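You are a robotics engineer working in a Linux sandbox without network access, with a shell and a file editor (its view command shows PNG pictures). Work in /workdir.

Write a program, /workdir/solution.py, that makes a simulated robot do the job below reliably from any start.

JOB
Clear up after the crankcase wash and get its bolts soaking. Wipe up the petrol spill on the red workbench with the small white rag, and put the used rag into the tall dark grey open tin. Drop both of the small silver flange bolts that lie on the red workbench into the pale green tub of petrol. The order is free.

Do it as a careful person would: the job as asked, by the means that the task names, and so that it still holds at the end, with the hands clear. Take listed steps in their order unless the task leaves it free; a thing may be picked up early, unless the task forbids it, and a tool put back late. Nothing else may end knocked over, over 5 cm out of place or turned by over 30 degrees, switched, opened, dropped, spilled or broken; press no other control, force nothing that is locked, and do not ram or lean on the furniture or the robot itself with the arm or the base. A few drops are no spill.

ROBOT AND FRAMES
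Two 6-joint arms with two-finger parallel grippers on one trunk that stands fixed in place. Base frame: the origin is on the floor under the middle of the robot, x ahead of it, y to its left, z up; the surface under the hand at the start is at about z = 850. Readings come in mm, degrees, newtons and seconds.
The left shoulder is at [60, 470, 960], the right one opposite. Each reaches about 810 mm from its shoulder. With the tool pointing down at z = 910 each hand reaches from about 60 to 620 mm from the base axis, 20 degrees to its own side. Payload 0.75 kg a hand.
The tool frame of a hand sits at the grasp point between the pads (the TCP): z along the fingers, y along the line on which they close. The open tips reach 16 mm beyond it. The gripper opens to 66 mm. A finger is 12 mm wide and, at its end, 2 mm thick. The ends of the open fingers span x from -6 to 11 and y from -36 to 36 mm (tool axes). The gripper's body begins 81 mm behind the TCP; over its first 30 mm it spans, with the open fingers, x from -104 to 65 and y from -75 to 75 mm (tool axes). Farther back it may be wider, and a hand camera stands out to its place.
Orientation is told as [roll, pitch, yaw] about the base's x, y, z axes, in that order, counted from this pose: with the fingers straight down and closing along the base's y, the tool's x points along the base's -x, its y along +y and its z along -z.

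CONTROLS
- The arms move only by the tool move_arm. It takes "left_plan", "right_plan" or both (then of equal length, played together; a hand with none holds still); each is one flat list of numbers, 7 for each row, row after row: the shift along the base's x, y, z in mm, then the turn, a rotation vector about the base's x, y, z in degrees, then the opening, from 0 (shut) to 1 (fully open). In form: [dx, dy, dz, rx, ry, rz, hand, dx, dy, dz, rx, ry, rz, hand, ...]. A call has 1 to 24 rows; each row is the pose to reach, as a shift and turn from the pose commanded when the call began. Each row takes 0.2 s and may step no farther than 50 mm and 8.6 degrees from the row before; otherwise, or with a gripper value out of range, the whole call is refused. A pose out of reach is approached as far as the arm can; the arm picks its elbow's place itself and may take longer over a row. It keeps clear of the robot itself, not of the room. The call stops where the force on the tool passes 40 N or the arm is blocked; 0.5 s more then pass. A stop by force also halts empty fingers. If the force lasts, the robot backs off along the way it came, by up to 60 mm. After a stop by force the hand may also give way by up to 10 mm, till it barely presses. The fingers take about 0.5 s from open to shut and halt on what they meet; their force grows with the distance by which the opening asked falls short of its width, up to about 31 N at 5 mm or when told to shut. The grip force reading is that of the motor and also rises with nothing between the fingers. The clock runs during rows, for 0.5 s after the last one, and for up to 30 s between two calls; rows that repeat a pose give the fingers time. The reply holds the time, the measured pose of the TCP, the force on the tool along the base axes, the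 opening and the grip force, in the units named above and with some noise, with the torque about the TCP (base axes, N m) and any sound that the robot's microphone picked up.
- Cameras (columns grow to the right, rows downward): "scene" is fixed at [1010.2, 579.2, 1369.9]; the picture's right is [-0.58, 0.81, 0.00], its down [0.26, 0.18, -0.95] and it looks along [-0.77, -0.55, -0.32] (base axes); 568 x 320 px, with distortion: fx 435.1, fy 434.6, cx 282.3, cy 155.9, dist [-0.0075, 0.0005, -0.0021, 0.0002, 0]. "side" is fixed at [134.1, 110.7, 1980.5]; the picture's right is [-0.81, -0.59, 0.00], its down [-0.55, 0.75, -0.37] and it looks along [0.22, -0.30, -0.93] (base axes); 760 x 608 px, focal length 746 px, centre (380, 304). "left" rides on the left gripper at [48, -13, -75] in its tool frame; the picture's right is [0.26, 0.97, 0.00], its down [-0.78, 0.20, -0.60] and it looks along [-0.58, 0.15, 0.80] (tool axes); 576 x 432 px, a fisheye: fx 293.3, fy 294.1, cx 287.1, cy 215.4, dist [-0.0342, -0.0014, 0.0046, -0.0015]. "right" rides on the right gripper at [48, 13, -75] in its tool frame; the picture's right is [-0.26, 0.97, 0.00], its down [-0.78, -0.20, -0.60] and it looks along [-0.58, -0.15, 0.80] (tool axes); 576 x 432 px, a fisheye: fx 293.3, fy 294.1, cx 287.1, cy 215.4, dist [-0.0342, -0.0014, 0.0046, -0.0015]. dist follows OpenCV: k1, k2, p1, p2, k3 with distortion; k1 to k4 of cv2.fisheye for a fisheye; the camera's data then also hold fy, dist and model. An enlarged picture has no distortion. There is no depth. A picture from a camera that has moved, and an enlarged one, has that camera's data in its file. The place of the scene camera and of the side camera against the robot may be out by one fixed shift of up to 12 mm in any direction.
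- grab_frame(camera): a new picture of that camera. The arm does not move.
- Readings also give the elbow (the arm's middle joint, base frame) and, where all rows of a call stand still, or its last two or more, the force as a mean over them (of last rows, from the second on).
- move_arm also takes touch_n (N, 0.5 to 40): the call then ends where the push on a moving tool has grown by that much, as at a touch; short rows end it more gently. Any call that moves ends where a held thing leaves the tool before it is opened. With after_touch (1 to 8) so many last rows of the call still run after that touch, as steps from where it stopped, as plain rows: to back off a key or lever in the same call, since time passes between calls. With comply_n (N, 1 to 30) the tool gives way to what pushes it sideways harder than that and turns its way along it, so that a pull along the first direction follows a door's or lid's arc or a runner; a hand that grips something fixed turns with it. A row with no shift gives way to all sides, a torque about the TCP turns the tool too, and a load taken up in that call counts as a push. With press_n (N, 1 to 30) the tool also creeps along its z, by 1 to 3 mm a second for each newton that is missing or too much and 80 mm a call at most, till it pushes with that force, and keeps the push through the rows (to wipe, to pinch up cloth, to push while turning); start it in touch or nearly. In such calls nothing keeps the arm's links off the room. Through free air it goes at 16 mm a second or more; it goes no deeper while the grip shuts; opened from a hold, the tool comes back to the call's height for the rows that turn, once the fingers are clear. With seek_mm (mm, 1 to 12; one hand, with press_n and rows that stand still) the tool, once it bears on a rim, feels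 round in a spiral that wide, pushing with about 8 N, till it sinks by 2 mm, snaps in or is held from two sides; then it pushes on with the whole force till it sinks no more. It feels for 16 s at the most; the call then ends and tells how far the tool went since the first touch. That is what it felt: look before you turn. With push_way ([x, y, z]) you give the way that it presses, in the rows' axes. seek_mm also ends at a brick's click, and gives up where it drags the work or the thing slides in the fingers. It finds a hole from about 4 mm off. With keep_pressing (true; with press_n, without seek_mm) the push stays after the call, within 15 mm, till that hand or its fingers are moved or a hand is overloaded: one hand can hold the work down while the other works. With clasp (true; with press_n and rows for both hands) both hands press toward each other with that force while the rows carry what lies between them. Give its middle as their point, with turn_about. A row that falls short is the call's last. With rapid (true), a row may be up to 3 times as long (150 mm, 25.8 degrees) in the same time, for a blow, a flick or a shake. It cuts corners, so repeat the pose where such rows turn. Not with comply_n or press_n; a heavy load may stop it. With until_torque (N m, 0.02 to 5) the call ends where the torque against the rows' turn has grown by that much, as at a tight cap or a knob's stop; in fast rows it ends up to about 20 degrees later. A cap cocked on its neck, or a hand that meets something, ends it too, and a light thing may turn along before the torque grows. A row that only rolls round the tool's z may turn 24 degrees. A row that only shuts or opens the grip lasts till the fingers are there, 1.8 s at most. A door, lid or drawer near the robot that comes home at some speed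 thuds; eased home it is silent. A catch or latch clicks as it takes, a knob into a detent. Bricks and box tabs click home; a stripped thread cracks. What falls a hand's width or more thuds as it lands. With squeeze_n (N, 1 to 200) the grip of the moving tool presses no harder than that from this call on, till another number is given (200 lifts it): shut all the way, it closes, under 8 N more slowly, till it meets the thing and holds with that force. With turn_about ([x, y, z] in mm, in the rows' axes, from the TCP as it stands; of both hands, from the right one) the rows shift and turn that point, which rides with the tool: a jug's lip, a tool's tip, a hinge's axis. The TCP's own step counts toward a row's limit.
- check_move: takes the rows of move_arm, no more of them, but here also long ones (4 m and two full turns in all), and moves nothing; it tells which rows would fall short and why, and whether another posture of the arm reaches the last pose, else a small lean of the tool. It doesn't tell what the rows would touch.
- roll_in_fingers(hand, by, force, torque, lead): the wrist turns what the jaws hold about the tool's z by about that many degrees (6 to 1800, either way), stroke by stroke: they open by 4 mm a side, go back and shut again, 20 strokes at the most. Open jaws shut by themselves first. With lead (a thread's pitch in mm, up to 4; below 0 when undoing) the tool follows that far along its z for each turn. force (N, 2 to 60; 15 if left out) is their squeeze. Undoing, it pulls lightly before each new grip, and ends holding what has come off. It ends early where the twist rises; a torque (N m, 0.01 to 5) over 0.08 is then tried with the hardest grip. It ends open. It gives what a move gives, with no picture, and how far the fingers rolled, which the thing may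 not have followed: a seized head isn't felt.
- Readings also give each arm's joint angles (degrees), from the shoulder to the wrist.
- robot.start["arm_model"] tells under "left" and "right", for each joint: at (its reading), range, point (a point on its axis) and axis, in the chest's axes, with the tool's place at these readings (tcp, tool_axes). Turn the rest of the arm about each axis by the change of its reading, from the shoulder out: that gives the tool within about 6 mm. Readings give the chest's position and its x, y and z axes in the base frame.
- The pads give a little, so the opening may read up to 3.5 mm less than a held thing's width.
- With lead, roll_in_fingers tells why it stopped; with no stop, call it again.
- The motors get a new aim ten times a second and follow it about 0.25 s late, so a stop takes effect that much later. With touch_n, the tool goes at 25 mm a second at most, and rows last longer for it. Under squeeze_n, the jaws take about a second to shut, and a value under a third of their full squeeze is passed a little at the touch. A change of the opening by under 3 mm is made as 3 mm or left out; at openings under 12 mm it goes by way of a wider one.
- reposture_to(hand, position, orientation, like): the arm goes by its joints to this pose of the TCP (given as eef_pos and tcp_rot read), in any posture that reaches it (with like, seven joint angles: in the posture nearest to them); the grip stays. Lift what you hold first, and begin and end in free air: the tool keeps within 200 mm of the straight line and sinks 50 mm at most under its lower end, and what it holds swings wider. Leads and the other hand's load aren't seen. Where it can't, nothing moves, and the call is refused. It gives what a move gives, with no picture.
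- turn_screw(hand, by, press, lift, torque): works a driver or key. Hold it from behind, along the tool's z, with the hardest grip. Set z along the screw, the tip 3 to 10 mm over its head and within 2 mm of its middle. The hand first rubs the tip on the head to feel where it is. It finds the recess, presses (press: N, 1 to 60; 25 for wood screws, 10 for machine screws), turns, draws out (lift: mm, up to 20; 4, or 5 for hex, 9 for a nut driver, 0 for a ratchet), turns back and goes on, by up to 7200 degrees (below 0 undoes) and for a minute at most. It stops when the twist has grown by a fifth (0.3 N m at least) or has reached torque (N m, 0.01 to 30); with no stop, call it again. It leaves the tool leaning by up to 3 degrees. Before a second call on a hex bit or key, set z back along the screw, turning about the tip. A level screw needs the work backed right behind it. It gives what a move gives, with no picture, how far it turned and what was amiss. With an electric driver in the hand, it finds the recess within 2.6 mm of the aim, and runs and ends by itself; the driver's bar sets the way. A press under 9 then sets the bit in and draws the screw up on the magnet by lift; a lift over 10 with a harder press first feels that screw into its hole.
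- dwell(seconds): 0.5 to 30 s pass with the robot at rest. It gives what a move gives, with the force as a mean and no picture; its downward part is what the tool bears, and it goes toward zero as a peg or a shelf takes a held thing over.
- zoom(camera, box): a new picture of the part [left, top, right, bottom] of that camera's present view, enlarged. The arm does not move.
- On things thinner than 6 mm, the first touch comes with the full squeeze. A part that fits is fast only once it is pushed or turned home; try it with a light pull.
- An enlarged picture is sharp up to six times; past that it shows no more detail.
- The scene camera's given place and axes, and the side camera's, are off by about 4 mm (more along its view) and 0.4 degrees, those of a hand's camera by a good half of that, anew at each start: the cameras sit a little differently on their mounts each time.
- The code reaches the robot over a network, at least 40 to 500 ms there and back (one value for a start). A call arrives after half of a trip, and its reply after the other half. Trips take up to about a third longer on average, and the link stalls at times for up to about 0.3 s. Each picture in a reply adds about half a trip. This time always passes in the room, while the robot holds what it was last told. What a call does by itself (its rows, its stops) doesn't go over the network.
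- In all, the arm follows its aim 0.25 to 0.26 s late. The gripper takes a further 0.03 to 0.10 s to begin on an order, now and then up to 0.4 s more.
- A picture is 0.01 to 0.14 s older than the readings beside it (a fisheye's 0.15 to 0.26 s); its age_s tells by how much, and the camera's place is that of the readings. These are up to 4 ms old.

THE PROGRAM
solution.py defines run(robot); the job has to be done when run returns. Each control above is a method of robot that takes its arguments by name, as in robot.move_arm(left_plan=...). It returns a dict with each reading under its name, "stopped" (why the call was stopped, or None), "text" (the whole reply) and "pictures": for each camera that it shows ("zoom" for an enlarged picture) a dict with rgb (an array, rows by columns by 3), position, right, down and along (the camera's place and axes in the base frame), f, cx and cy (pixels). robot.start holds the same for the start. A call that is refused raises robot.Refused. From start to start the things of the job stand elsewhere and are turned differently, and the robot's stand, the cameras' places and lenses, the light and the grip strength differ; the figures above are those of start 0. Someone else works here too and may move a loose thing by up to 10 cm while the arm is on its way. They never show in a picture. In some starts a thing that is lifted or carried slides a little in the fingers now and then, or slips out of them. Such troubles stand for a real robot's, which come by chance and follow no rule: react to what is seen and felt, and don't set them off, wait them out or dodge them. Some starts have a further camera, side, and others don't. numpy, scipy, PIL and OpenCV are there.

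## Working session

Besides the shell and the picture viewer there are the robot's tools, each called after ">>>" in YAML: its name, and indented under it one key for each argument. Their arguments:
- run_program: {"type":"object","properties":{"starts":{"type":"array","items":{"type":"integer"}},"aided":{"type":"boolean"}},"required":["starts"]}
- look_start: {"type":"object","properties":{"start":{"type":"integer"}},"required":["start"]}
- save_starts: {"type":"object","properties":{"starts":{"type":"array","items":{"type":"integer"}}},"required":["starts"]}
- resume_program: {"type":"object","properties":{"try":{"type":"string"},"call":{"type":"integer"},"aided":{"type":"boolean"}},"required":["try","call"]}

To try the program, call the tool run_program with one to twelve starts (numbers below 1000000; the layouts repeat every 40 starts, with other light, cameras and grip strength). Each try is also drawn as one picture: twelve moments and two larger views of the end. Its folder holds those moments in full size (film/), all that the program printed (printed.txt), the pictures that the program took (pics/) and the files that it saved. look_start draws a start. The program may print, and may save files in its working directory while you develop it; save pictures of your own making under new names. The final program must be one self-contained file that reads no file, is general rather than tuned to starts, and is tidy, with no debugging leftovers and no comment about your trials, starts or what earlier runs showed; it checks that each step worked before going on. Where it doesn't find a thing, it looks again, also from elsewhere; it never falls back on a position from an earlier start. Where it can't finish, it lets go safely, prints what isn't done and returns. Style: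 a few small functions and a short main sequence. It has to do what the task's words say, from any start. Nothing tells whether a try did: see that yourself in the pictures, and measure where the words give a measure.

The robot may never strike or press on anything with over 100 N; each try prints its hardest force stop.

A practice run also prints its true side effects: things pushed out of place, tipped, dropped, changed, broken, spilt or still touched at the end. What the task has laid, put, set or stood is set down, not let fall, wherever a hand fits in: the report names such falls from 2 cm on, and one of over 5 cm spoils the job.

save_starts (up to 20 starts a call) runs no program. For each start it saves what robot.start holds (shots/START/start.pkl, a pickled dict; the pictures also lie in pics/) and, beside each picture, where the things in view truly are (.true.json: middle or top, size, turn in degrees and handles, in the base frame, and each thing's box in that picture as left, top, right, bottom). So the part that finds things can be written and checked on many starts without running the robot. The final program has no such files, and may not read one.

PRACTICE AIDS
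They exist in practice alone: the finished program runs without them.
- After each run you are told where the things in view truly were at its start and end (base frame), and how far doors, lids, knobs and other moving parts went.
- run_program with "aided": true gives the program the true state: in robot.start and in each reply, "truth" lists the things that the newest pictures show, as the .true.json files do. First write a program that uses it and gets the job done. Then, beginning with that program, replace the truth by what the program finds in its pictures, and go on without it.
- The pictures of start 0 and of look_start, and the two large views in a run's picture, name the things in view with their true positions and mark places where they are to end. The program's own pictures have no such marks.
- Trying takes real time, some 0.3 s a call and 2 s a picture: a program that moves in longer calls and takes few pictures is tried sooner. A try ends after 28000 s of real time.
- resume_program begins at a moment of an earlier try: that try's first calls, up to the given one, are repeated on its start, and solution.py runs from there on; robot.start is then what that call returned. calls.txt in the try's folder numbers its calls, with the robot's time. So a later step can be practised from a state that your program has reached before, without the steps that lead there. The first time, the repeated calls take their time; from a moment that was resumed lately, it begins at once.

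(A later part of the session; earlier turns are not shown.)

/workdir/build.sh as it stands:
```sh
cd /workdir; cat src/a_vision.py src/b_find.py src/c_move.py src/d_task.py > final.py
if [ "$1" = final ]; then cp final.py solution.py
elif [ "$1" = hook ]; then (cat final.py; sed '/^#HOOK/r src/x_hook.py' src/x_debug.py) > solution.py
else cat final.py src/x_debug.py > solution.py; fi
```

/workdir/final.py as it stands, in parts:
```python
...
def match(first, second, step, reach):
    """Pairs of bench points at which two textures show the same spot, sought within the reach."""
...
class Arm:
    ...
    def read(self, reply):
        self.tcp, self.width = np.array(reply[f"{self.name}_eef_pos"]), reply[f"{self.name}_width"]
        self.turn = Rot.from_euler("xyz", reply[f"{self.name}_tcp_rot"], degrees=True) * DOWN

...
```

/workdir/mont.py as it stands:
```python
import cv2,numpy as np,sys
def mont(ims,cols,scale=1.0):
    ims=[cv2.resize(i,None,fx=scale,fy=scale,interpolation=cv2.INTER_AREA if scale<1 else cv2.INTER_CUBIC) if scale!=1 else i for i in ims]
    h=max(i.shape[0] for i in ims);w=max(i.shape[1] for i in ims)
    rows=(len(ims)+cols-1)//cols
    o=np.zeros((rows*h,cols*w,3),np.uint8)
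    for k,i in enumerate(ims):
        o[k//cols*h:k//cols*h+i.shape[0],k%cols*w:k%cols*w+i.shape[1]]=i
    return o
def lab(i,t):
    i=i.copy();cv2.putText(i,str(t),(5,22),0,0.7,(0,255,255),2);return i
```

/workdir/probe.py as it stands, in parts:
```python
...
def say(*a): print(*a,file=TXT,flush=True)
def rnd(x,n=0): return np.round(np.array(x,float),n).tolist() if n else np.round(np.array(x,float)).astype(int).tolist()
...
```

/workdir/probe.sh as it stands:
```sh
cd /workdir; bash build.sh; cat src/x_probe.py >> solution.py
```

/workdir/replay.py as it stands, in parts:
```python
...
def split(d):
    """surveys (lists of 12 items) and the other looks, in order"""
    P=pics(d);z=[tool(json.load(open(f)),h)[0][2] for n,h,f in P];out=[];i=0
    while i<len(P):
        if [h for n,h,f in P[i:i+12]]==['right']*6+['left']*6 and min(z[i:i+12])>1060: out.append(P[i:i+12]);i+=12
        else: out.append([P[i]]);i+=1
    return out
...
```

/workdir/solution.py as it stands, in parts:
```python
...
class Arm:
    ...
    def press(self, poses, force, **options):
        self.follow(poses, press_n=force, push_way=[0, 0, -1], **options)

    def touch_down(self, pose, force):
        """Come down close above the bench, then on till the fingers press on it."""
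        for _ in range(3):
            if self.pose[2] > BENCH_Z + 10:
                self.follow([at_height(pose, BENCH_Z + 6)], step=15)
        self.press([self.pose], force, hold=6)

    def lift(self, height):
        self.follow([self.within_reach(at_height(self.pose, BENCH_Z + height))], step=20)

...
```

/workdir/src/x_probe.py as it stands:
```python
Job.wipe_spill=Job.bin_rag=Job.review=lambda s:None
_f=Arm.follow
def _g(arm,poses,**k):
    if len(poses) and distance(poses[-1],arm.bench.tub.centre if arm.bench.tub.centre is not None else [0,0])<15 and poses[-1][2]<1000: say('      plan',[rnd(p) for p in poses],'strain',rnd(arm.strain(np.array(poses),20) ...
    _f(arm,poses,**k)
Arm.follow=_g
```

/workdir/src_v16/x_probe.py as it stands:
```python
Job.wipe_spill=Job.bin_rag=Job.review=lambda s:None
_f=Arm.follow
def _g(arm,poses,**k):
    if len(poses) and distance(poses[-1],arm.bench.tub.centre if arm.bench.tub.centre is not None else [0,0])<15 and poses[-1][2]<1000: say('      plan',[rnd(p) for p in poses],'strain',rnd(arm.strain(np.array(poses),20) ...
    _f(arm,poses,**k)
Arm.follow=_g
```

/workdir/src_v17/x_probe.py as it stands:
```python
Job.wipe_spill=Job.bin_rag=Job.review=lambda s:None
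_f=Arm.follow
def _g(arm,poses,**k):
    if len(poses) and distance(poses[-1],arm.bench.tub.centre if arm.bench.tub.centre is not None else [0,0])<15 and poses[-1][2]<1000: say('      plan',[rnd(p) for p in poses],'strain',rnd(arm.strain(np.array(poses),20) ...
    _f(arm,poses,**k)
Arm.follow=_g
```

```bash
cd /workdir; ls runs/030_start976022 runs/030_start976022/pics | head -40; sed -n 44,66p runs/030_start976022/calls.txt | cut -c1-400; cat replay.py t26.py
```

```text
runs/030_start976022:
calls.txt
film
film.png
pics
printed.txt
solution.py

runs/030_start976022/pics:
000_left.json
000_left.png
000_right.json
000_right.png
000_scene.json
000_scene.png
000_side.json
000_side.png
006_right.json
006_right.png
009_right.json
009_right.png
013_right.json
013_right.png
015_right.json
015_right.png
020_right.json
020_right.png
025_right.json
025_right.png
032_left.json
032_left.png
036_left.json
036_left.png
039_left.json
039_left.png
044_left.json
044_left.png
049_left.json
049_left.png
054_left.json
44 55.6 s move_arm
45 55.8 s grab_frame
46 57.2 s move_arm
47 60.9 s move_arm
48 61.9 s move_arm
49 94.8 s move_arm
50 96.9 s move_arm
51 97.0 s grab_frame
52 98.9 s move_arm
53 100.2 s move_arm
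54 100.3 s grab_frame
55 102.5 s move_arm
56 104.5 s move_arm
57 106.6 s move_arm
58 108.5 s move_arm
59 110.3 s move_arm
60 112.6 s move_arm
61 115.5 s move_arm
62 116.6 s move_arm
63 118.2 s move_arm
64 119.5 s move_arm
65 119.7 s grab_frame
66 122.7 s move_arm
"""Offline views from a run's pics folder (final build)."""
import json,glob,os,sys
from mont import *
exec(open('final.py').read())
def mount(hand):
    s=1 if hand=='right' else -1
    M=np.array([[-0.26*s,0.97,0],[-0.78,-0.2*s,-0.6],[-0.58,-0.15*s,0.8]]).T
    return np.array([48,13*s,-75.]),Rot.from_matrix(M)
def pics(d):
    out=[]
    for f in sorted(glob.glob(d+'/pics/*.json')):
        n,hand=os.path.basename(f)[:-5].split('_')
        if int(n)==0: continue
        out.append((int(n),hand,f))
    return sorted(out)
def tool(p,hand):
    pos,M=mount(hand);R=Rot.from_matrix(np.array([p[k] for k in('right','down','along')]).T)*M.inv()
    return np.array(p['position'])-R.apply(pos),R
def view(item,width=66):
    n,hand,f=item;p=json.load(open(f));p['rgb']=cv2.imread(f[:-4]+'png')[:,:,::-1].copy()
    tcp,R=tool(p,hand)
    v=View(p,[tcp+R.apply((np.array(h)+[0,width/2,0])*[1,s,1]) for h in FINGER_HULLS for s in(-1,1)]);v.n=n;v.raw=p['rgb'];v.tcp=tcp;v.hand=hand
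    return v
def split(d):
    """surveys (lists of 12 items) and the other looks, in order"""
    P=pics(d);z=[tool(json.load(open(f)),h)[0][2] for n,h,f in P];out=[];i=0
    while i<len(P):
        if [h for n,h,f in P[i:i+12]]==['right']*6+['left']*6 and min(z[i:i+12])>1060: out.append(P[i:i+12]);i+=12
        else: out.append([P[i]]);i+=1
    return out
def g8(x): return cv2.cvtColor(np.clip(x*255,0,255).astype(np.uint8),8)
def c8(rgb,seen): return (np.clip(rgb[...,::-1]*100,0,255)*(0.4+0.6*seen[...,None])).astype(np.uint8)
from replay import *
import pickle
d=sys.argv[1];b=Bench();E={}
for g in split(d):
    vs=[view(i) for i in g]
    if not b.joint: good,b.joint=build_map(vs)
    else:
        for v in vs:
            v.correct(E['last'+v.hand]);locate(v,b.joint);E['last'+v.hand]=v.error
        good=[v for v in vs if v.fitted]
    for v in vs: E[v.n]=v.error,v in good;E['last'+v.hand]=v.error
    if len(g)>1:
        b.update(good)
        print('S',g[0][0],len(good),[(c.centre,round(float(c.likeness(good,map_grid(1.5,c.top)).max()),2)) for c in(b.tin,b.tub)],'rag',None if b.rag is None else (b.rag.mean(0).round(),len(b.rag)*4),[(x[0].round(),round(float(x[2]),2)) for x in b.bolts],flush=True)
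    else: print('  ',g[0][:2],vs[0].fitted,vs[0].tcp.round(),end=';')
pickle.dump((E,b.joint,b.others,b.spill,b.front),open(d+'/replay.pkl','wb'))
```

View /workdir/runs/030_start976022/film.png

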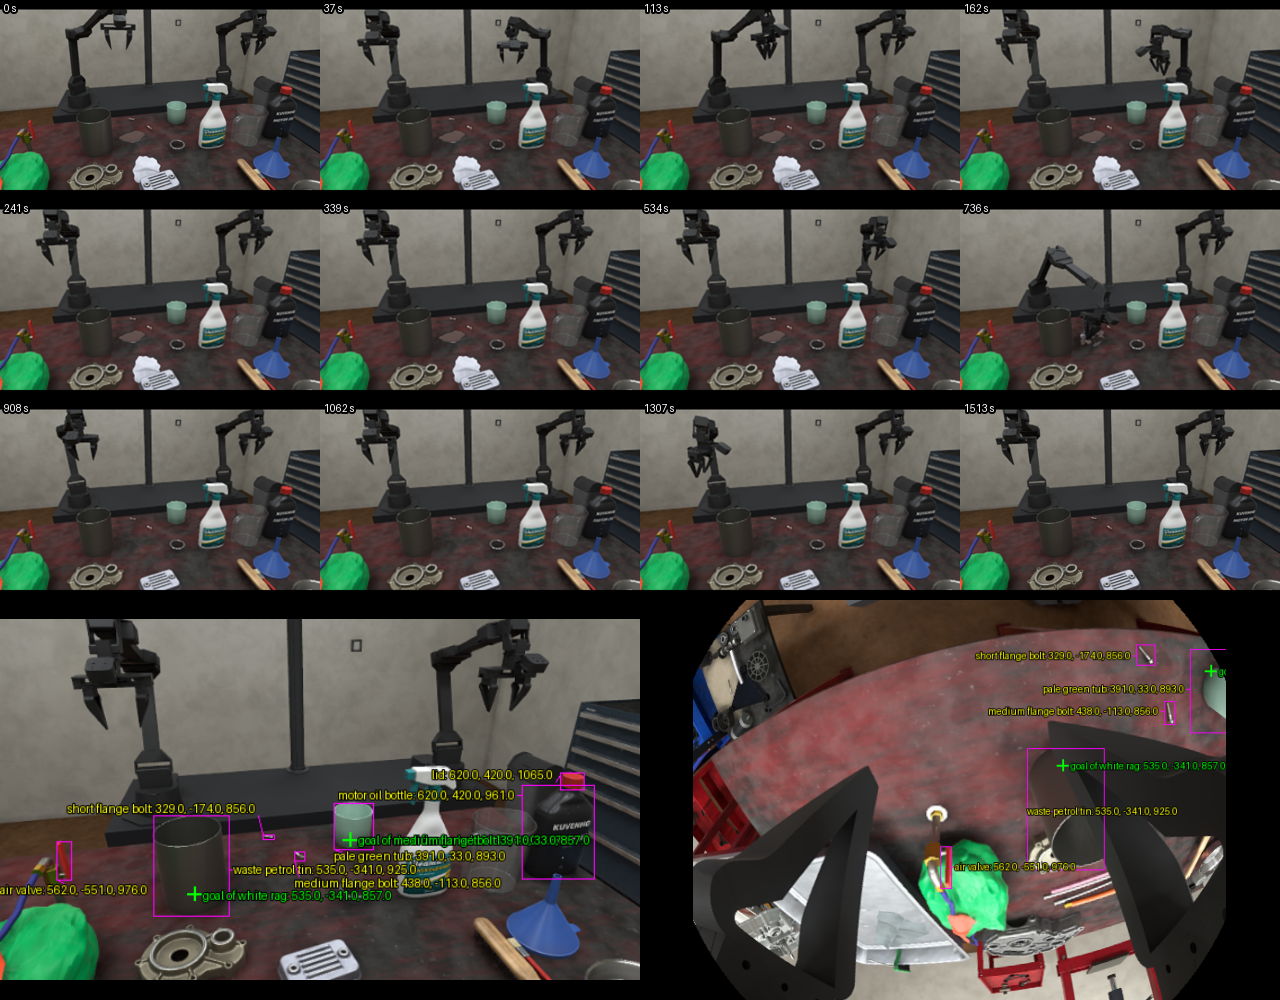

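```bash
cd /workdir; bash probe.sh; cat >> solution.py <<'E'
_tb=take_bolt;N=[0]
def take_bolt(*a):
    N[0]+=1
    if N[0]>2: raise KeyboardInterrupt
    return _tb(*a)
_r2=run
def run(robot):
    try: _r2(robot)
    except KeyboardInterrupt: pass
E
cat lg.py off.py
```

```text
import sys,glob,pickle,os
from mont import *
def rdir(x=None):
    if x is None or x=='-': return max(glob.glob('runs/*'),key=os.path.getmtime)
    return x if '/' in x else sorted(glob.glob(f'runs/*_start{x}'))[-1]
def load(x=None):
    L=pickle.load(open(rdir(x)+'/log.pkl','rb'))
    for p in L['pics']: p['pic']['rgb']=cv2.imdecode(p['pic']['rgb'],1)
    return L
if __name__=='__main__':
    L=load(sys.argv[1]);ids=eval('np.r_['+sys.argv[2]+']')
    sc=float(sys.argv[3]) if len(sys.argv)>3 else 0.75
    cv2.imwrite('v/a.jpg',mont([lab(L['pics'][i]['pic']['rgb'][:,:,::-1],i) for i in ids],int(3/sc+0.01),sc),[1,88])
from lg import *
exec(open('final.py').read())
def views(L,ids,clear=True):
    out=[]
    for i in ids:
        p=L['pics'][i];hs=[]
        v=View(p['pic'],[]);v.correct(p['error'])
        if clear: v.clear=np.unpackbits(p['clear']).reshape(432,576)>0
        else:
            R=turn_of(p['pose']);t=p['pose'][:3]-R.apply([0,0,16]);r=v.read_pos,v.read_rot
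            D=Rot.from_rotvec(p['error'][3:],degrees=True);t=v.read_pos+D.inv().apply(t-v.pos);R=D.inv()*R
            v=View(p['pic'],[t+R.apply((np.array(h)+[0,1.5,0])*[1,s,1]) for h in FINGER_HULLS for s in(-1,1)]);v.correct(p['error'])
        v.rgb=balanced(p['pic']['rgb'],v.clear);out.append(v)
    return out
def bench_of(L,k=0):
    b=Bench();b.__dict__.update(L['bench']);vs=views(L,L['surveys'][k])
    for c in (b.tin,b.tub): c.find(vs)
    return b
def g8(x): return cv2.cvtColor(np.clip(x*255,0,255).astype(np.uint8),8)
def c8(rgb,seen): return (np.clip(rgb[...,::-1]*100,0,255)*(0.4+0.6*seen[...,None])).astype(np.uint8)
```

>>> run_program:
  starts: [976022]
  aided: true

```text
start 976022: the program ran to its end; ended at 281 s after 168 calls; force stops 0; side effects: none; picture: runs/031_start976022/film.png
truly, at the start (base frame, mm): white rag middle [690.0, -169.0, 850.0], its own corners [[751.0, -213.0, 851.0], [727.0, -132.0, 850.0], [648.0, -135.0, 850.0], [629.0, -191.0, 850.0]], 100% lying open; waste petrol tin middle [535.0, -341.0, 925.0], turned -83.0 degrees; short flange bolt middle [339.0, -186.0, 857.0], turned -137.0 degrees; pale green tub middle [391.0, 33.0, 893.0], turned -54.0 degrees; medium flange bolt middle [438.0, -113.0, 856.0], turned -163.0 degrees; lid middle [620.0, 420.0, 1065.0], turned 90.0 degrees; motor oil bottle middle [620.0, 420.0, 961.0], turned 90.0 degrees
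truly, at the end (base frame, mm): white rag middle [690.0, -169.0, 850.0], its own corners [[751.0, -213.0, 851.0], [727.0, -132.0, 850.0], [648.0, -135.0, 850.0], [629.0, -191.0, 850.0]], 100% lying open; waste petrol tin middle [535.0, -341.0, 925.0], turned -83.0 degrees; short flange bolt middle [334.0, -181.0, 856.0], turned -135.0 degrees; pale green tub middle [391.0, 33.0, 893.0], turned -54.0 degrees; medium flange bolt middle [438.0, -113.0, 856.0], turned -163.0 degrees; air valve middle [562.0, -551.0, 976.0], turned to 0.0 degrees (shut 0.0, open 90.0); lid middle [620.0, 420.0, 1065.0], turned 90.0 degrees; motor oil bottle middle [620.0, 420.0, 961.0], turned 90.0 degrees
truly, parts that move: air valve turns from 0 (shut) to 90 (open) degrees: 0 at the start, 0 to 0 on the way, 0 at the end; degreaser spray trigger turns from 0 (shut) to 20 (open) degrees: -0 at the start, -0 to -0 on the way, -0 at the end
Looking again: the fingers missed the bolt.
Looking again: the fingers missed the bolt.
```

```bash
cd /workdir; grep -n "" runs/031_start976022/log.txt | sed -n '50,72p;116,145p' | cut -c1-220; echo; echo "--- start 22 for comparison"; sed -n 50,70p runs/029_start22/log.txt | cut -c1-220; python3 lg.py 976022 12,13,26,27 1.0
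```

```text
50:   find tin True [ 524.  -344.5]
51:   like tub 0.77
52:   find tub True [389.   30.5]
53:   bolts [([434.4, -115.1], -164, 0.5), ([332.8, -186.3], -139, 0.49)]
54:   SURVEY [0, 1, 2, 3, 4, 5, 6, 7, 8, 9, 10, 11] tin [ 524.  -344.5] tub [389.   30.5] rag ([685, -180], 6348) spill ([481, -200], 6632) front 280.0
55:== END survey 
56:49 t95/125 r 2 at [330, -188, 1139, -1, -1, 41] err [-3, -1, -2, -1, -1, -1] F [-13, -15, -16] w 66.1 0.1  
57:50 t97/126 r 1 at [332, -187, 936, 0, 0, 42] err [-1, -1, 6, 0, 0, 0] F [2, 2, 7] w 66.1 0.0  
58:   look 12 True [0.9, -3.7, -5.0, -1.9, 1.3, 2.0] true [329.9, -192.4, 929.5, 0.9, 1.5, 43.8]
59:   bolts [([333.0, -185.9], -139, 0.53)]
60:52 t99/129 r 2 at [332, -188, 926, 0, 1, 42] err [-1, -2, -3, 0, 1, 0] F [-6, -7, 2] w 66.1 0.0  
61:53 t100/130 r 1 at [335, -182, 887, 0, -1, 41] err [2, 4, 2, 0, -1, 0] F [2, 3, 7] w 66.1 0.1  
62:   look 13 True [0.7, -3.5, -5.2, -2.1, 1.1, 2.0] true [334.7, -182.0, 887.0, -0.5, -0.5, 41.1]
63:   bolts [([333.3, -185.8], -140, 0.54)]
64:55 t103/134 r 1 at [332, -185, 857, 0, 0, 42] err [-1, 1, 1, 0, 0, 0] F [2, 2, 7] w 28.1 0.0  
65:56 t105/136 r 1 at [332, -184, 852, 0, 0, 42] err [0, 0, -5, 0, 0, 0] F [3, 3, 7] w 28.1 0.2 P 
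66:57 t107/138 r 1 at [332, -185, 850, 0, 0, 42] err [0, 0, -2, 0, 0, 0] F [2, 1, 11] w 0.0 25.9 P 
67:58 t108/139 r 1 at [328, -189, 909, 2, 2, 42] err [-4, -4, -21, 2, 2, 0] F [0, 0, -10] w 0.0 25.8  
68:== END pinch the fingers missed the bolt
69:== END take_bolt the fingers missed the bolt
70:59 t110/141 r 1 at [328, -189, 910, 2, 2, 42] err [0, 0, 1, 0, 0, 0] F [1, 2, -8] w 25.9 0.0  
71:60 t113/143 r 1 at [332, -186, 1154, 0, 0, 42] err [4, 3, 14, -1, -2, 0] F [-15, -16, -18] w 25.9 0.1  
72:61 t116/145 r 2 at [304, -469, 1139, 1, 0, -1] err [4, 1, -1, 1, 0, -1] F [13, 1, 10] w 25.9 0.0  
116:   look 25 True [2.7, 2.2, -1.2, -2.6, 0.2, 4.4] true [339.1, 493.3, 1101.7, -0.6, -11.1, -86.8]
117:106 t177/213 l 1 at [334, 494, 1144, -2, -11, -87] err [-5, 0, 4, -1, 0, 0] F [-11, 2, -12] w 66.1 0.1  
118:107 t181/216 l 2 at [306, 470, 1137, 1, 0, -1] err [6, 0, -3, 1, 0, -1] F [12, -2, 8] w 66.1 0.0  
119:108 t182/217 l 1 at [298, 470, 1140, 0, 0, 0] err [-2, 0, 0, 0, 0, 0] F [13, -1, 11] w 66.1 0.0  
120:   like tin 0.54
121:   find tin True [ 525.5 -344.5]
122:   like tub 0.77
123:   find tub True [389.   30.5]
124:   bolts [([434.8, -114.9], -163, 0.5), ([330.3, -183.3], 47, 0.5)]
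125:   SURVEY [14, 15, 16, 17, 18, 19, 20, 21, 22, 23, 24, 25] tin [ 525.5 -344.5] tub [389.   30.5] rag ([685, -180], 9780) spill ([481, -200], 6632) front 280.0
126:== END survey 
127:109 t194/236 r 2 at [326, -183, 1143, 0, -1, 46] err [-4, 0, 2, 0, -1, -1] F [-14, -14, -18] w 66.1 0.1  
128:110 t197/238 r 1 at [329, -184, 933, 0, 0, 47] err [-1, 0, 3, 0, 0, 0] F [2, 2, 8] w 66.1 0.1  
129:   look 26 True [1.5, -3.9, -5.1, -2.0, 1.2, 2.0] true [339.3, -190.7, 932.9, -1.7, 0.9, 47.9]
130:   bolts [([330.3, -183.3], 46, 0.52)]
131:112 t199/241 r 2 at [332, -185, 931, 0, 0, 47] err [2, -2, -2, 0, 0, 0] F [-5, -7, 0] w 66.1 0.0  
132:113 t200/242 r 1 at [330, -182, 888, 0, 0, 47] err [0, 1, 3, 0, 0, 0] F [2, 2, 8] w 66.1 0.0  
133:   look 27 True [1.0, -3.6, -4.7, -2.0, 1.2, 2.0] true [329.9, -182.2, 888.4, -0.0, -0.2, 46.8]
134:   bolts [([330.5, -183.0], 45, 0.54)]
135:115 t202/246 r 1 at [330, -181, 855, 0, 0, 47] err [0, 2, -1, 0, 0, 0] F [2, 3, 7] w 28.1 0.0  
136:116 t205/248 r 1 at [330, -182, 850, 0, 0, 47] err [0, 0, -6, 0, 0, 0] F [2, 1, 7] w 28.1 0.2 P 
137:117 t207/250 r 1 at [331, -182, 851, 0, 0, 47] err [1, -1, 1, 0, 0, 0] F [2, -1, 10] w 0.0 26.1 P 
138:118 t208/251 r 1 at [328, -186, 911, 2, 2, 47] err [-3, -3, -19, 2, 2, 0] F [-1, 0, -10] w 0.0 26.1  
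139:== END pinch the fingers missed the bolt
140:== END take_bolt the fingers missed the bolt
141:119 t210/253 r 1 at [328, -185, 912, 2, 2, 47] err [1, 0, 1, 0, 0, 0] F [3, 4, -7] w 25.9 0.1  
142:120 t212/254 r 1 at [329, -181, 1154, 0, 0, 47] err [1, 5, 14, -1, -2, 0] F [-14, -16, -20] w 25.9 0.1  
143:121 t215/257 r 2 at [307, -471, 1139, 1, 0, 0] err [7, -1, -1, 1, 0, 0] F [13, 1, 11] w 25.9 0.1  
144:122 t216/257 r 1 at [300, -470, 1139, 0, 0, 0] err [0, 0, -1, 0, 0, 0] F [12, 0, 10] w 25.9 0.0  
145:123 t218/259 r 2 at [268, -377, 1140, 9, -2, -12] err [-7, -2, 1, -1, 1, 0] F [-10, -5, -14] w 66.1 0.1  

--- start 22 for comparison
   find tin True [ 528.5 -341.5]
   like tub 0.78
   find tub True [390.5  33.5]
   bolts [([437.3, -112.4], -164, 0.49), ([336.2, -184.7], -139, 0.47)]
   SURVEY [0, 1, 2, 3, 4, 5, 6, 7, 8, 9, 10, 11] tin [ 528.5 -341.5] tub [390.5  33.5] rag ([689, -175], 6488) spill ([484, -197], 6628) front 286.0
== END survey 
49 t108/161 r 2 at [333, -184, 1141, 0, -1, 41] err [-4, 0, 1, 0, -1, 0] F [-14, -16, -16] w 65.9 0.0  
50 t111/164 r 1 at [333, -185, 935, -1, -1, 41] err [-3, 0, 5, -1, -1, 0] F [1, 2, 7] w 65.9 0.1  
   look 12 True [-1.4, -2.8, -1.6, -1.9, 1.3, 2.5] true [328.3, -188.4, 931.1, 0.7, 1.3, 43.9]
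   bolts [([336.9, -183.9], -140, 0.53)]
52 t113/167 r 2 at [334, -188, 926, 1, 1, 42] err [-3, -4, -5, 1, 1, 1] F [-12, -11, -2] w 65.9 0.0  
53 t115/168 r 1 at [341, -181, 890, -1, -1, 41] err [4, 3, 5, -1, -1, 0] F [2, 2, 7] w 65.9 0.1  
   look 13 True [-1.9, -3.1, -1.6, -2.0, 1.3, 2.6] true [340.8, -180.9, 889.6, -0.6, -0.5, 40.9]
   bolts [([337.0, -183.9], -139, 0.54)]
55 t118/171 r 1 at [338, -183, 856, 0, 0, 41] err [1, 1, 0, 0, 0, 0] F [3, 2, 7] w 28.1 0.1  
56 t120/173 r 1 at [338, -183, 850, 0, 0, 41] err [0, 0, -6, 0, 0, 0] F [2, 1, 6] w 28.1 0.1 P 
57 t123/176 r 1 at [338, -183, 850, 0, 0, 41] err [0, 0, -1, 0, 0, 0] F [0, -1, 6] w 4.3 22.1 P 
58 t125/178 r 1 at [335, -187, 910, 1, 2, 41] err [-3, -3, -20, 2, 2, 0] F [-1, 0, -11] w 4.3 22.0  
== END pinch 
== END take_bolt 
59 t127/180 r 1 at [337, -185, 1008, 1, 2, 41] err [2, 2, -1, 0, 0, 0] F [0, -1, -9] w 4.3 22.2  
```

View /workdir/v/a.jpg

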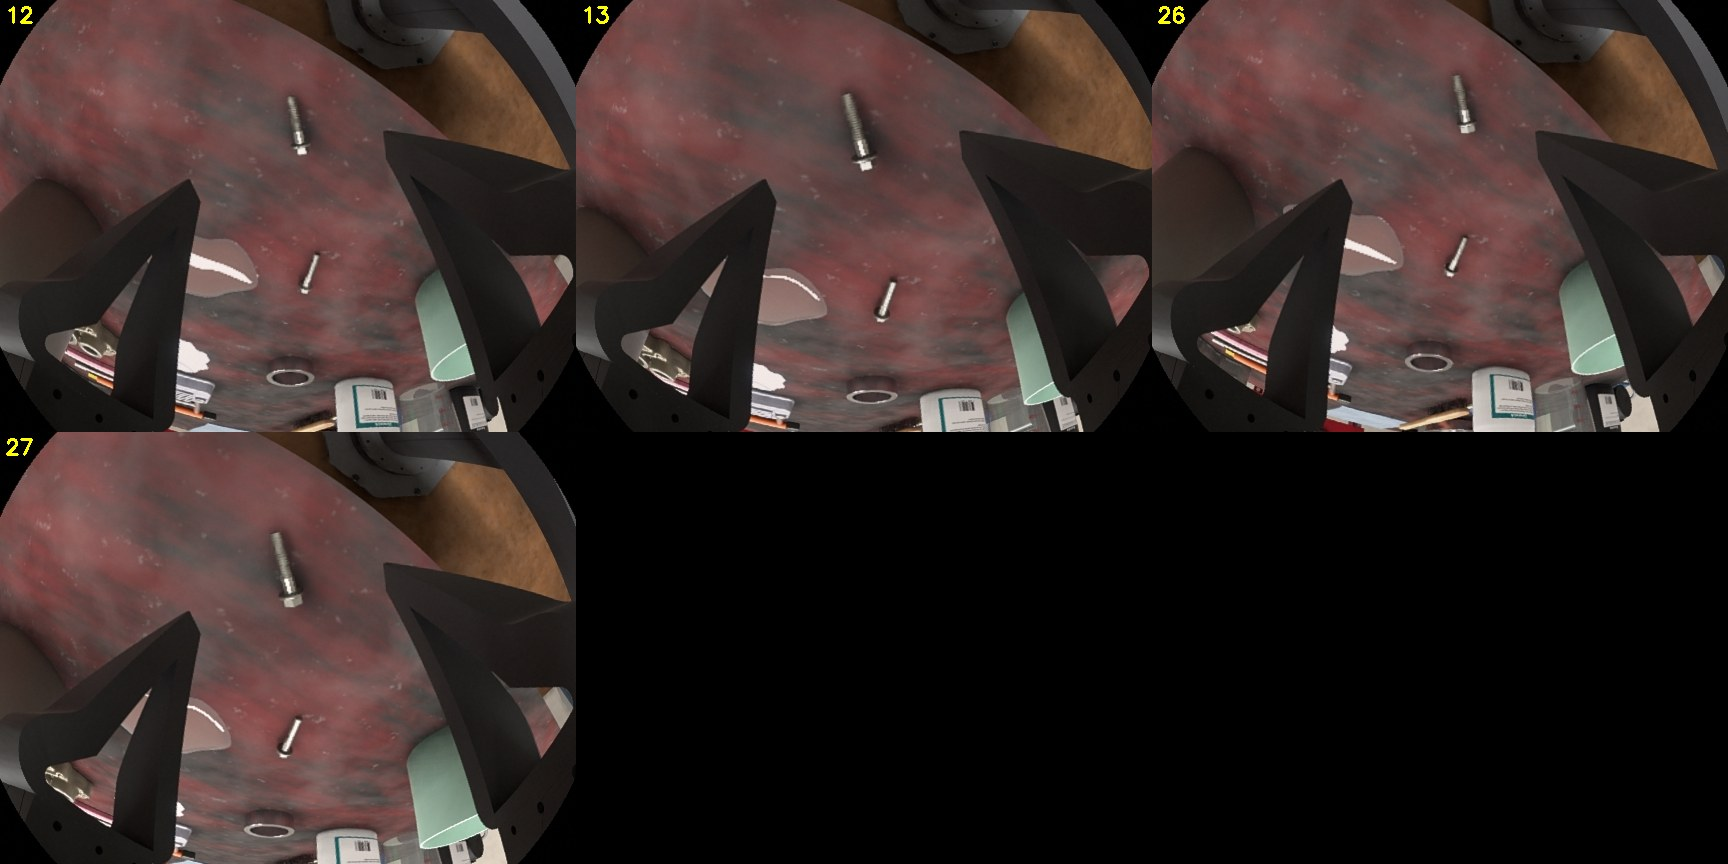

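```bash
cd /workdir; cat > t48.py <<'E'
import glob,re,ast
rows=[]
for f in sorted(glob.glob('runs/*/log.txt')):
    if int(f[5:8])<13: continue
    L=open(f).read().split('\n')
    for i,l in enumerate(L):
        if l.startswith('== END pinch') and 'take_bolt' in L[i+1]:
            m=[x for x in L[max(i-14,0):i] if re.match(r'\d+ t',x)][-4:]
            look=[x for x in L[max(i-14,0):i] if 'look' in x][-1:]
            g=lambda x,k:ast.literal_eval(re.search(k+r' (\[.*?\])',x).group(1))
            if len(m)<4 or not look: continue
            e=ast.literal_eval(re.search(r'(\[.*?\])',look[0]).group(1))
            rows.append((f[5:-8],m[0].split()[2],[g(x,'at')[2] for x in m[:3]],[g(x,'F')[2] for x in m[:3]],e[2],re.search(r'w (\S+)',m[3]).group(1),g(m[0],'at')[3:]))
import collections
print(len(rows))
print(collections.Counter(r[2][1] for r in rows).most_common())
print('sink',sorted(collections.Counter(r[2][0]-r[2][1] for r in rows).items()))
import numpy as np
a=np.array([[r[2][0],r[2][1],r[2][2],r[4]] for r in rows]);print(np.corrcoef(a.T).round(2),a.mean(0),a.std(0))
for r in rows:
    if float(r[5])<3.5 or r[4]<-3.5: print(r)
E
python3 t48.py
```

```text
117
[(852, 27), (851, 26), (853, 20), (850, 17), (854, 6), (855, 6), (849, 5), (856, 3), (848, 3), (858, 2), (857, 1), (846, 1)]
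sink [(0, 9), (1, 5), (2, 10), (3, 11), (4, 22), (5, 34), (6, 19), (7, 4), (8, 2), (36, 1)]
[[1.   0.28 0.26 0.23]
 [0.28 1.   0.94 0.33]
 [0.26 0.94 1.   0.36]
 [0.23 0.33 0.36 1.  ]] [8.56239316e+02 8.51880342e+02 8.51478632e+02 3.58974359e-01] [3.48537745 1.9921315  2.06558404 2.85274358]
('013_start82', 'l', [853, 853, 852], [3, 8, 9], -6.5, '4.2', [1, 35, 79])
('014_start161', 'l', [855, 850, 850], [5, 14, 11], -6.0, '4.0', [0, 0, -54])
('016_start71649', 'l', [858, 850, 849], [5, 6, 5], -3.7, '9.9', [1, 5, -106])
('016_start71649', 'l', [855, 849, 848], [5, 10, 7], -6.4, '9.9', [-14, -8, -128])
('016_start777006', 'l', [860, 855, 854], [5, 5, 7], -4.6, '0.0', [-6, 0, -88])
('016_start777006', 'l', [855, 849, 848], [6, 6, 6], -4.6, '4.6', [-6, 0, -87])
('016_start90007', 'l', [856, 848, 848], [6, 6, 8], -3.9, '4.2', [0, 0, -69])
('019_start25', 'r', [854, 849, 849], [7, 7, 8], -3.7, '4.1', [0, 0, 40])
('019_start69', 'l', [858, 858, 858], [7, 7, 7], -3.6, '4.0', [9, 35, -114])
('031_start976022', 'r', [857, 852, 850], [7, 7, 11], -5.2, '0.0', [0, 0, 42])
('031_start976022', 'r', [855, 850, 851], [7, 7, 10], -4.7, '0.0', [0, 0, 47])
```

```bash
cd /workdir; bash probe.sh; cat >> solution.py <<'E'
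def pinch(arm, pose, opening, force, load):
    arm.opening = opening
    arm.touch_down(pose, force)
    for f in (2,2,4,4,6,6,10):
        arm.press([arm.pose], f, hold=6); say('   force',f,rnd(arm.pose,1),arm.robot.last['text'][:300].replace('\n',' | '))
    arm.lift(40)
    for f in (3,4,5,6):
        arm.touch_down(pose, f); say('   touch',f,rnd(arm.pose,1))
        arm.press([arm.pose], f, hold=6); say('   again',f,rnd(arm.pose,1))
        if f<6: arm.lift(40)
    arm.opening = 0.0
    arm.press([arm.pose], 4, hold=5)
    arm.lift(80)
    arm.look(); say(arm.robot.last['truth'])
    raise KeyboardInterrupt
_r2=run
def run(robot):
    try: _r2(robot)
    except KeyboardInterrupt: pass
E
```

```text
(no output)
```

>>> run_program:
  starts: [976022,22]
  aided: true

```text
start 976022: the program ran to its end; ended at 159 s after 89 calls; force stops 0; side effects: case bolt is still touched; picture: runs/032_start976022/film.png
truly, at the start (base frame, mm): white rag middle [690.0, -169.0, 850.0], its own corners [[751.0, -213.0, 851.0], [727.0, -132.0, 850.0], [648.0, -135.0, 850.0], [629.0, -191.0, 850.0]], 100% lying open; waste petrol tin middle [535.0, -341.0, 925.0], turned -83.0 degrees; short flange bolt middle [339.0, -186.0, 857.0], turned -137.0 degrees; pale green tub middle [391.0, 33.0, 893.0], turned -54.0 degrees; medium flange bolt middle [438.0, -113.0, 856.0], turned -163.0 degrees; lid middle [620.0, 420.0, 1065.0], turned 90.0 degrees; motor oil bottle middle [620.0, 420.0, 961.0], turned 90.0 degrees
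truly, at the end (base frame, mm): white rag middle [690.0, -169.0, 850.0], its own corners [[751.0, -213.0, 851.0], [727.0, -132.0, 850.0], [648.0, -135.0, 850.0], [629.0, -191.0, 850.0]], 100% lying open; waste petrol tin middle [535.0, -341.0, 925.0], turned -83.0 degrees; short flange bolt middle [336.0, -188.0, 922.0], turned -136.0 degrees; pale green tub middle [391.0, 33.0, 893.0], turned -54.0 degrees; medium flange bolt middle [438.0, -113.0, 856.0], turned -163.0 degrees; chrome collar middle [610.0, -30.0, 860.0], turned 90.0 degrees; lid middle [620.0, 420.0, 1065.0], turned 90.0 degrees; motor oil bottle middle [620.0, 420.0, 961.0], turned 90.0 degrees; degreaser spray trigger middle [620.0, 73.0, 1075.0], turned to -0.0 degrees (shut 0.0, open 20.0); degreaser spray middle [620.0, 110.0, 985.0], turned 90.0 degrees; magneto cover middle [715.0, -339.0, 870.0], turned 95.0 degrees; air valve middle [562.0, -551.0, 976.0], turned to 0.0 degrees (shut 0.0, open 90.0)
truly, parts that move: air valve turns from 0 (shut) to 90 (open) degrees: 0 at the start, 0 to 0 on the way, 0 at the end; degreaser spray trigger turns from 0 (shut) to 20 (open) degrees: -0 at the start, -0 to -0 on the way, -0 at the end

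start 22: the program ran to its end; ended at 184 s after 90 calls; force stops 0; side effects: case bolt is still touched; picture: runs/032_start22/film.png
truly, at the start (base frame, mm): white rag middle [690.0, -169.0, 850.0], its own corners [[751.0, -212.0, 851.0], [727.0, -132.0, 850.0], [648.0, -135.0, 850.0], [630.0, -190.0, 850.0]], 100% lying open; waste petrol tin middle [535.0, -341.0, 925.0], turned -83.0 degrees; short flange bolt middle [339.0, -186.0, 857.0], turned -137.0 degrees; pale green tub middle [391.0, 33.0, 893.0], turned -54.0 degrees; medium flange bolt middle [438.0, -113.0, 856.0], turned -163.0 degrees; lid middle [620.0, 420.0, 1065.0], turned 90.0 degrees; motor oil bottle middle [620.0, 420.0, 961.0], turned 90.0 degrees; air valve middle [562.0, -551.0, 976.0], turned to 0.0 degrees (shut 0.0, open 90.0)
truly, at the end (base frame, mm): white rag middle [690.0, -169.0, 850.0], its own corners [[751.0, -212.0, 851.0], [727.0, -132.0, 850.0], [648.0, -135.0, 850.0], [630.0, -190.0, 850.0]], 100% lying open; waste petrol tin middle [535.0, -341.0, 925.0], turned -83.0 degrees; short flange bolt middle [338.0, -192.0, 916.0], turned -138.0 degrees; pale green tub middle [391.0, 33.0, 893.0], turned -54.0 degrees; medium flange bolt middle [438.0, -113.0, 856.0], turned -163.0 degrees; chrome collar middle [610.0, -30.0, 860.0], turned 90.0 degrees; lid middle [620.0, 420.0, 1065.0], turned 90.0 degrees; motor oil bottle middle [620.0, 420.0, 961.0], turned 90.0 degrees; magneto cover middle [716.0, -338.0, 870.0], turned 95.0 degrees; degreaser spray middle [620.0, 110.0, 985.0], turned 90.0 degrees; degreaser spray trigger middle [620.0, 74.0, 1075.0], turned to -0.0 degrees (shut 0.0, open 20.0); air valve middle [562.0, -551.0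, 976.0], turned to 0.0 degrees (shut 0.0, open 90.0); valve cover middle [785.0, -143.0, 865.0], turned 100.0 degrees
truly, parts that move: air valve turns from 0 (shut) to 90 (open) degrees: 0 at the start, 0 to 0 on the way, 0 at the end; degreaser spray trigger turns from 0 (shut) to 20 (open) degrees: -0 at the start, -0 to -0 on the way, -0 at the end
```

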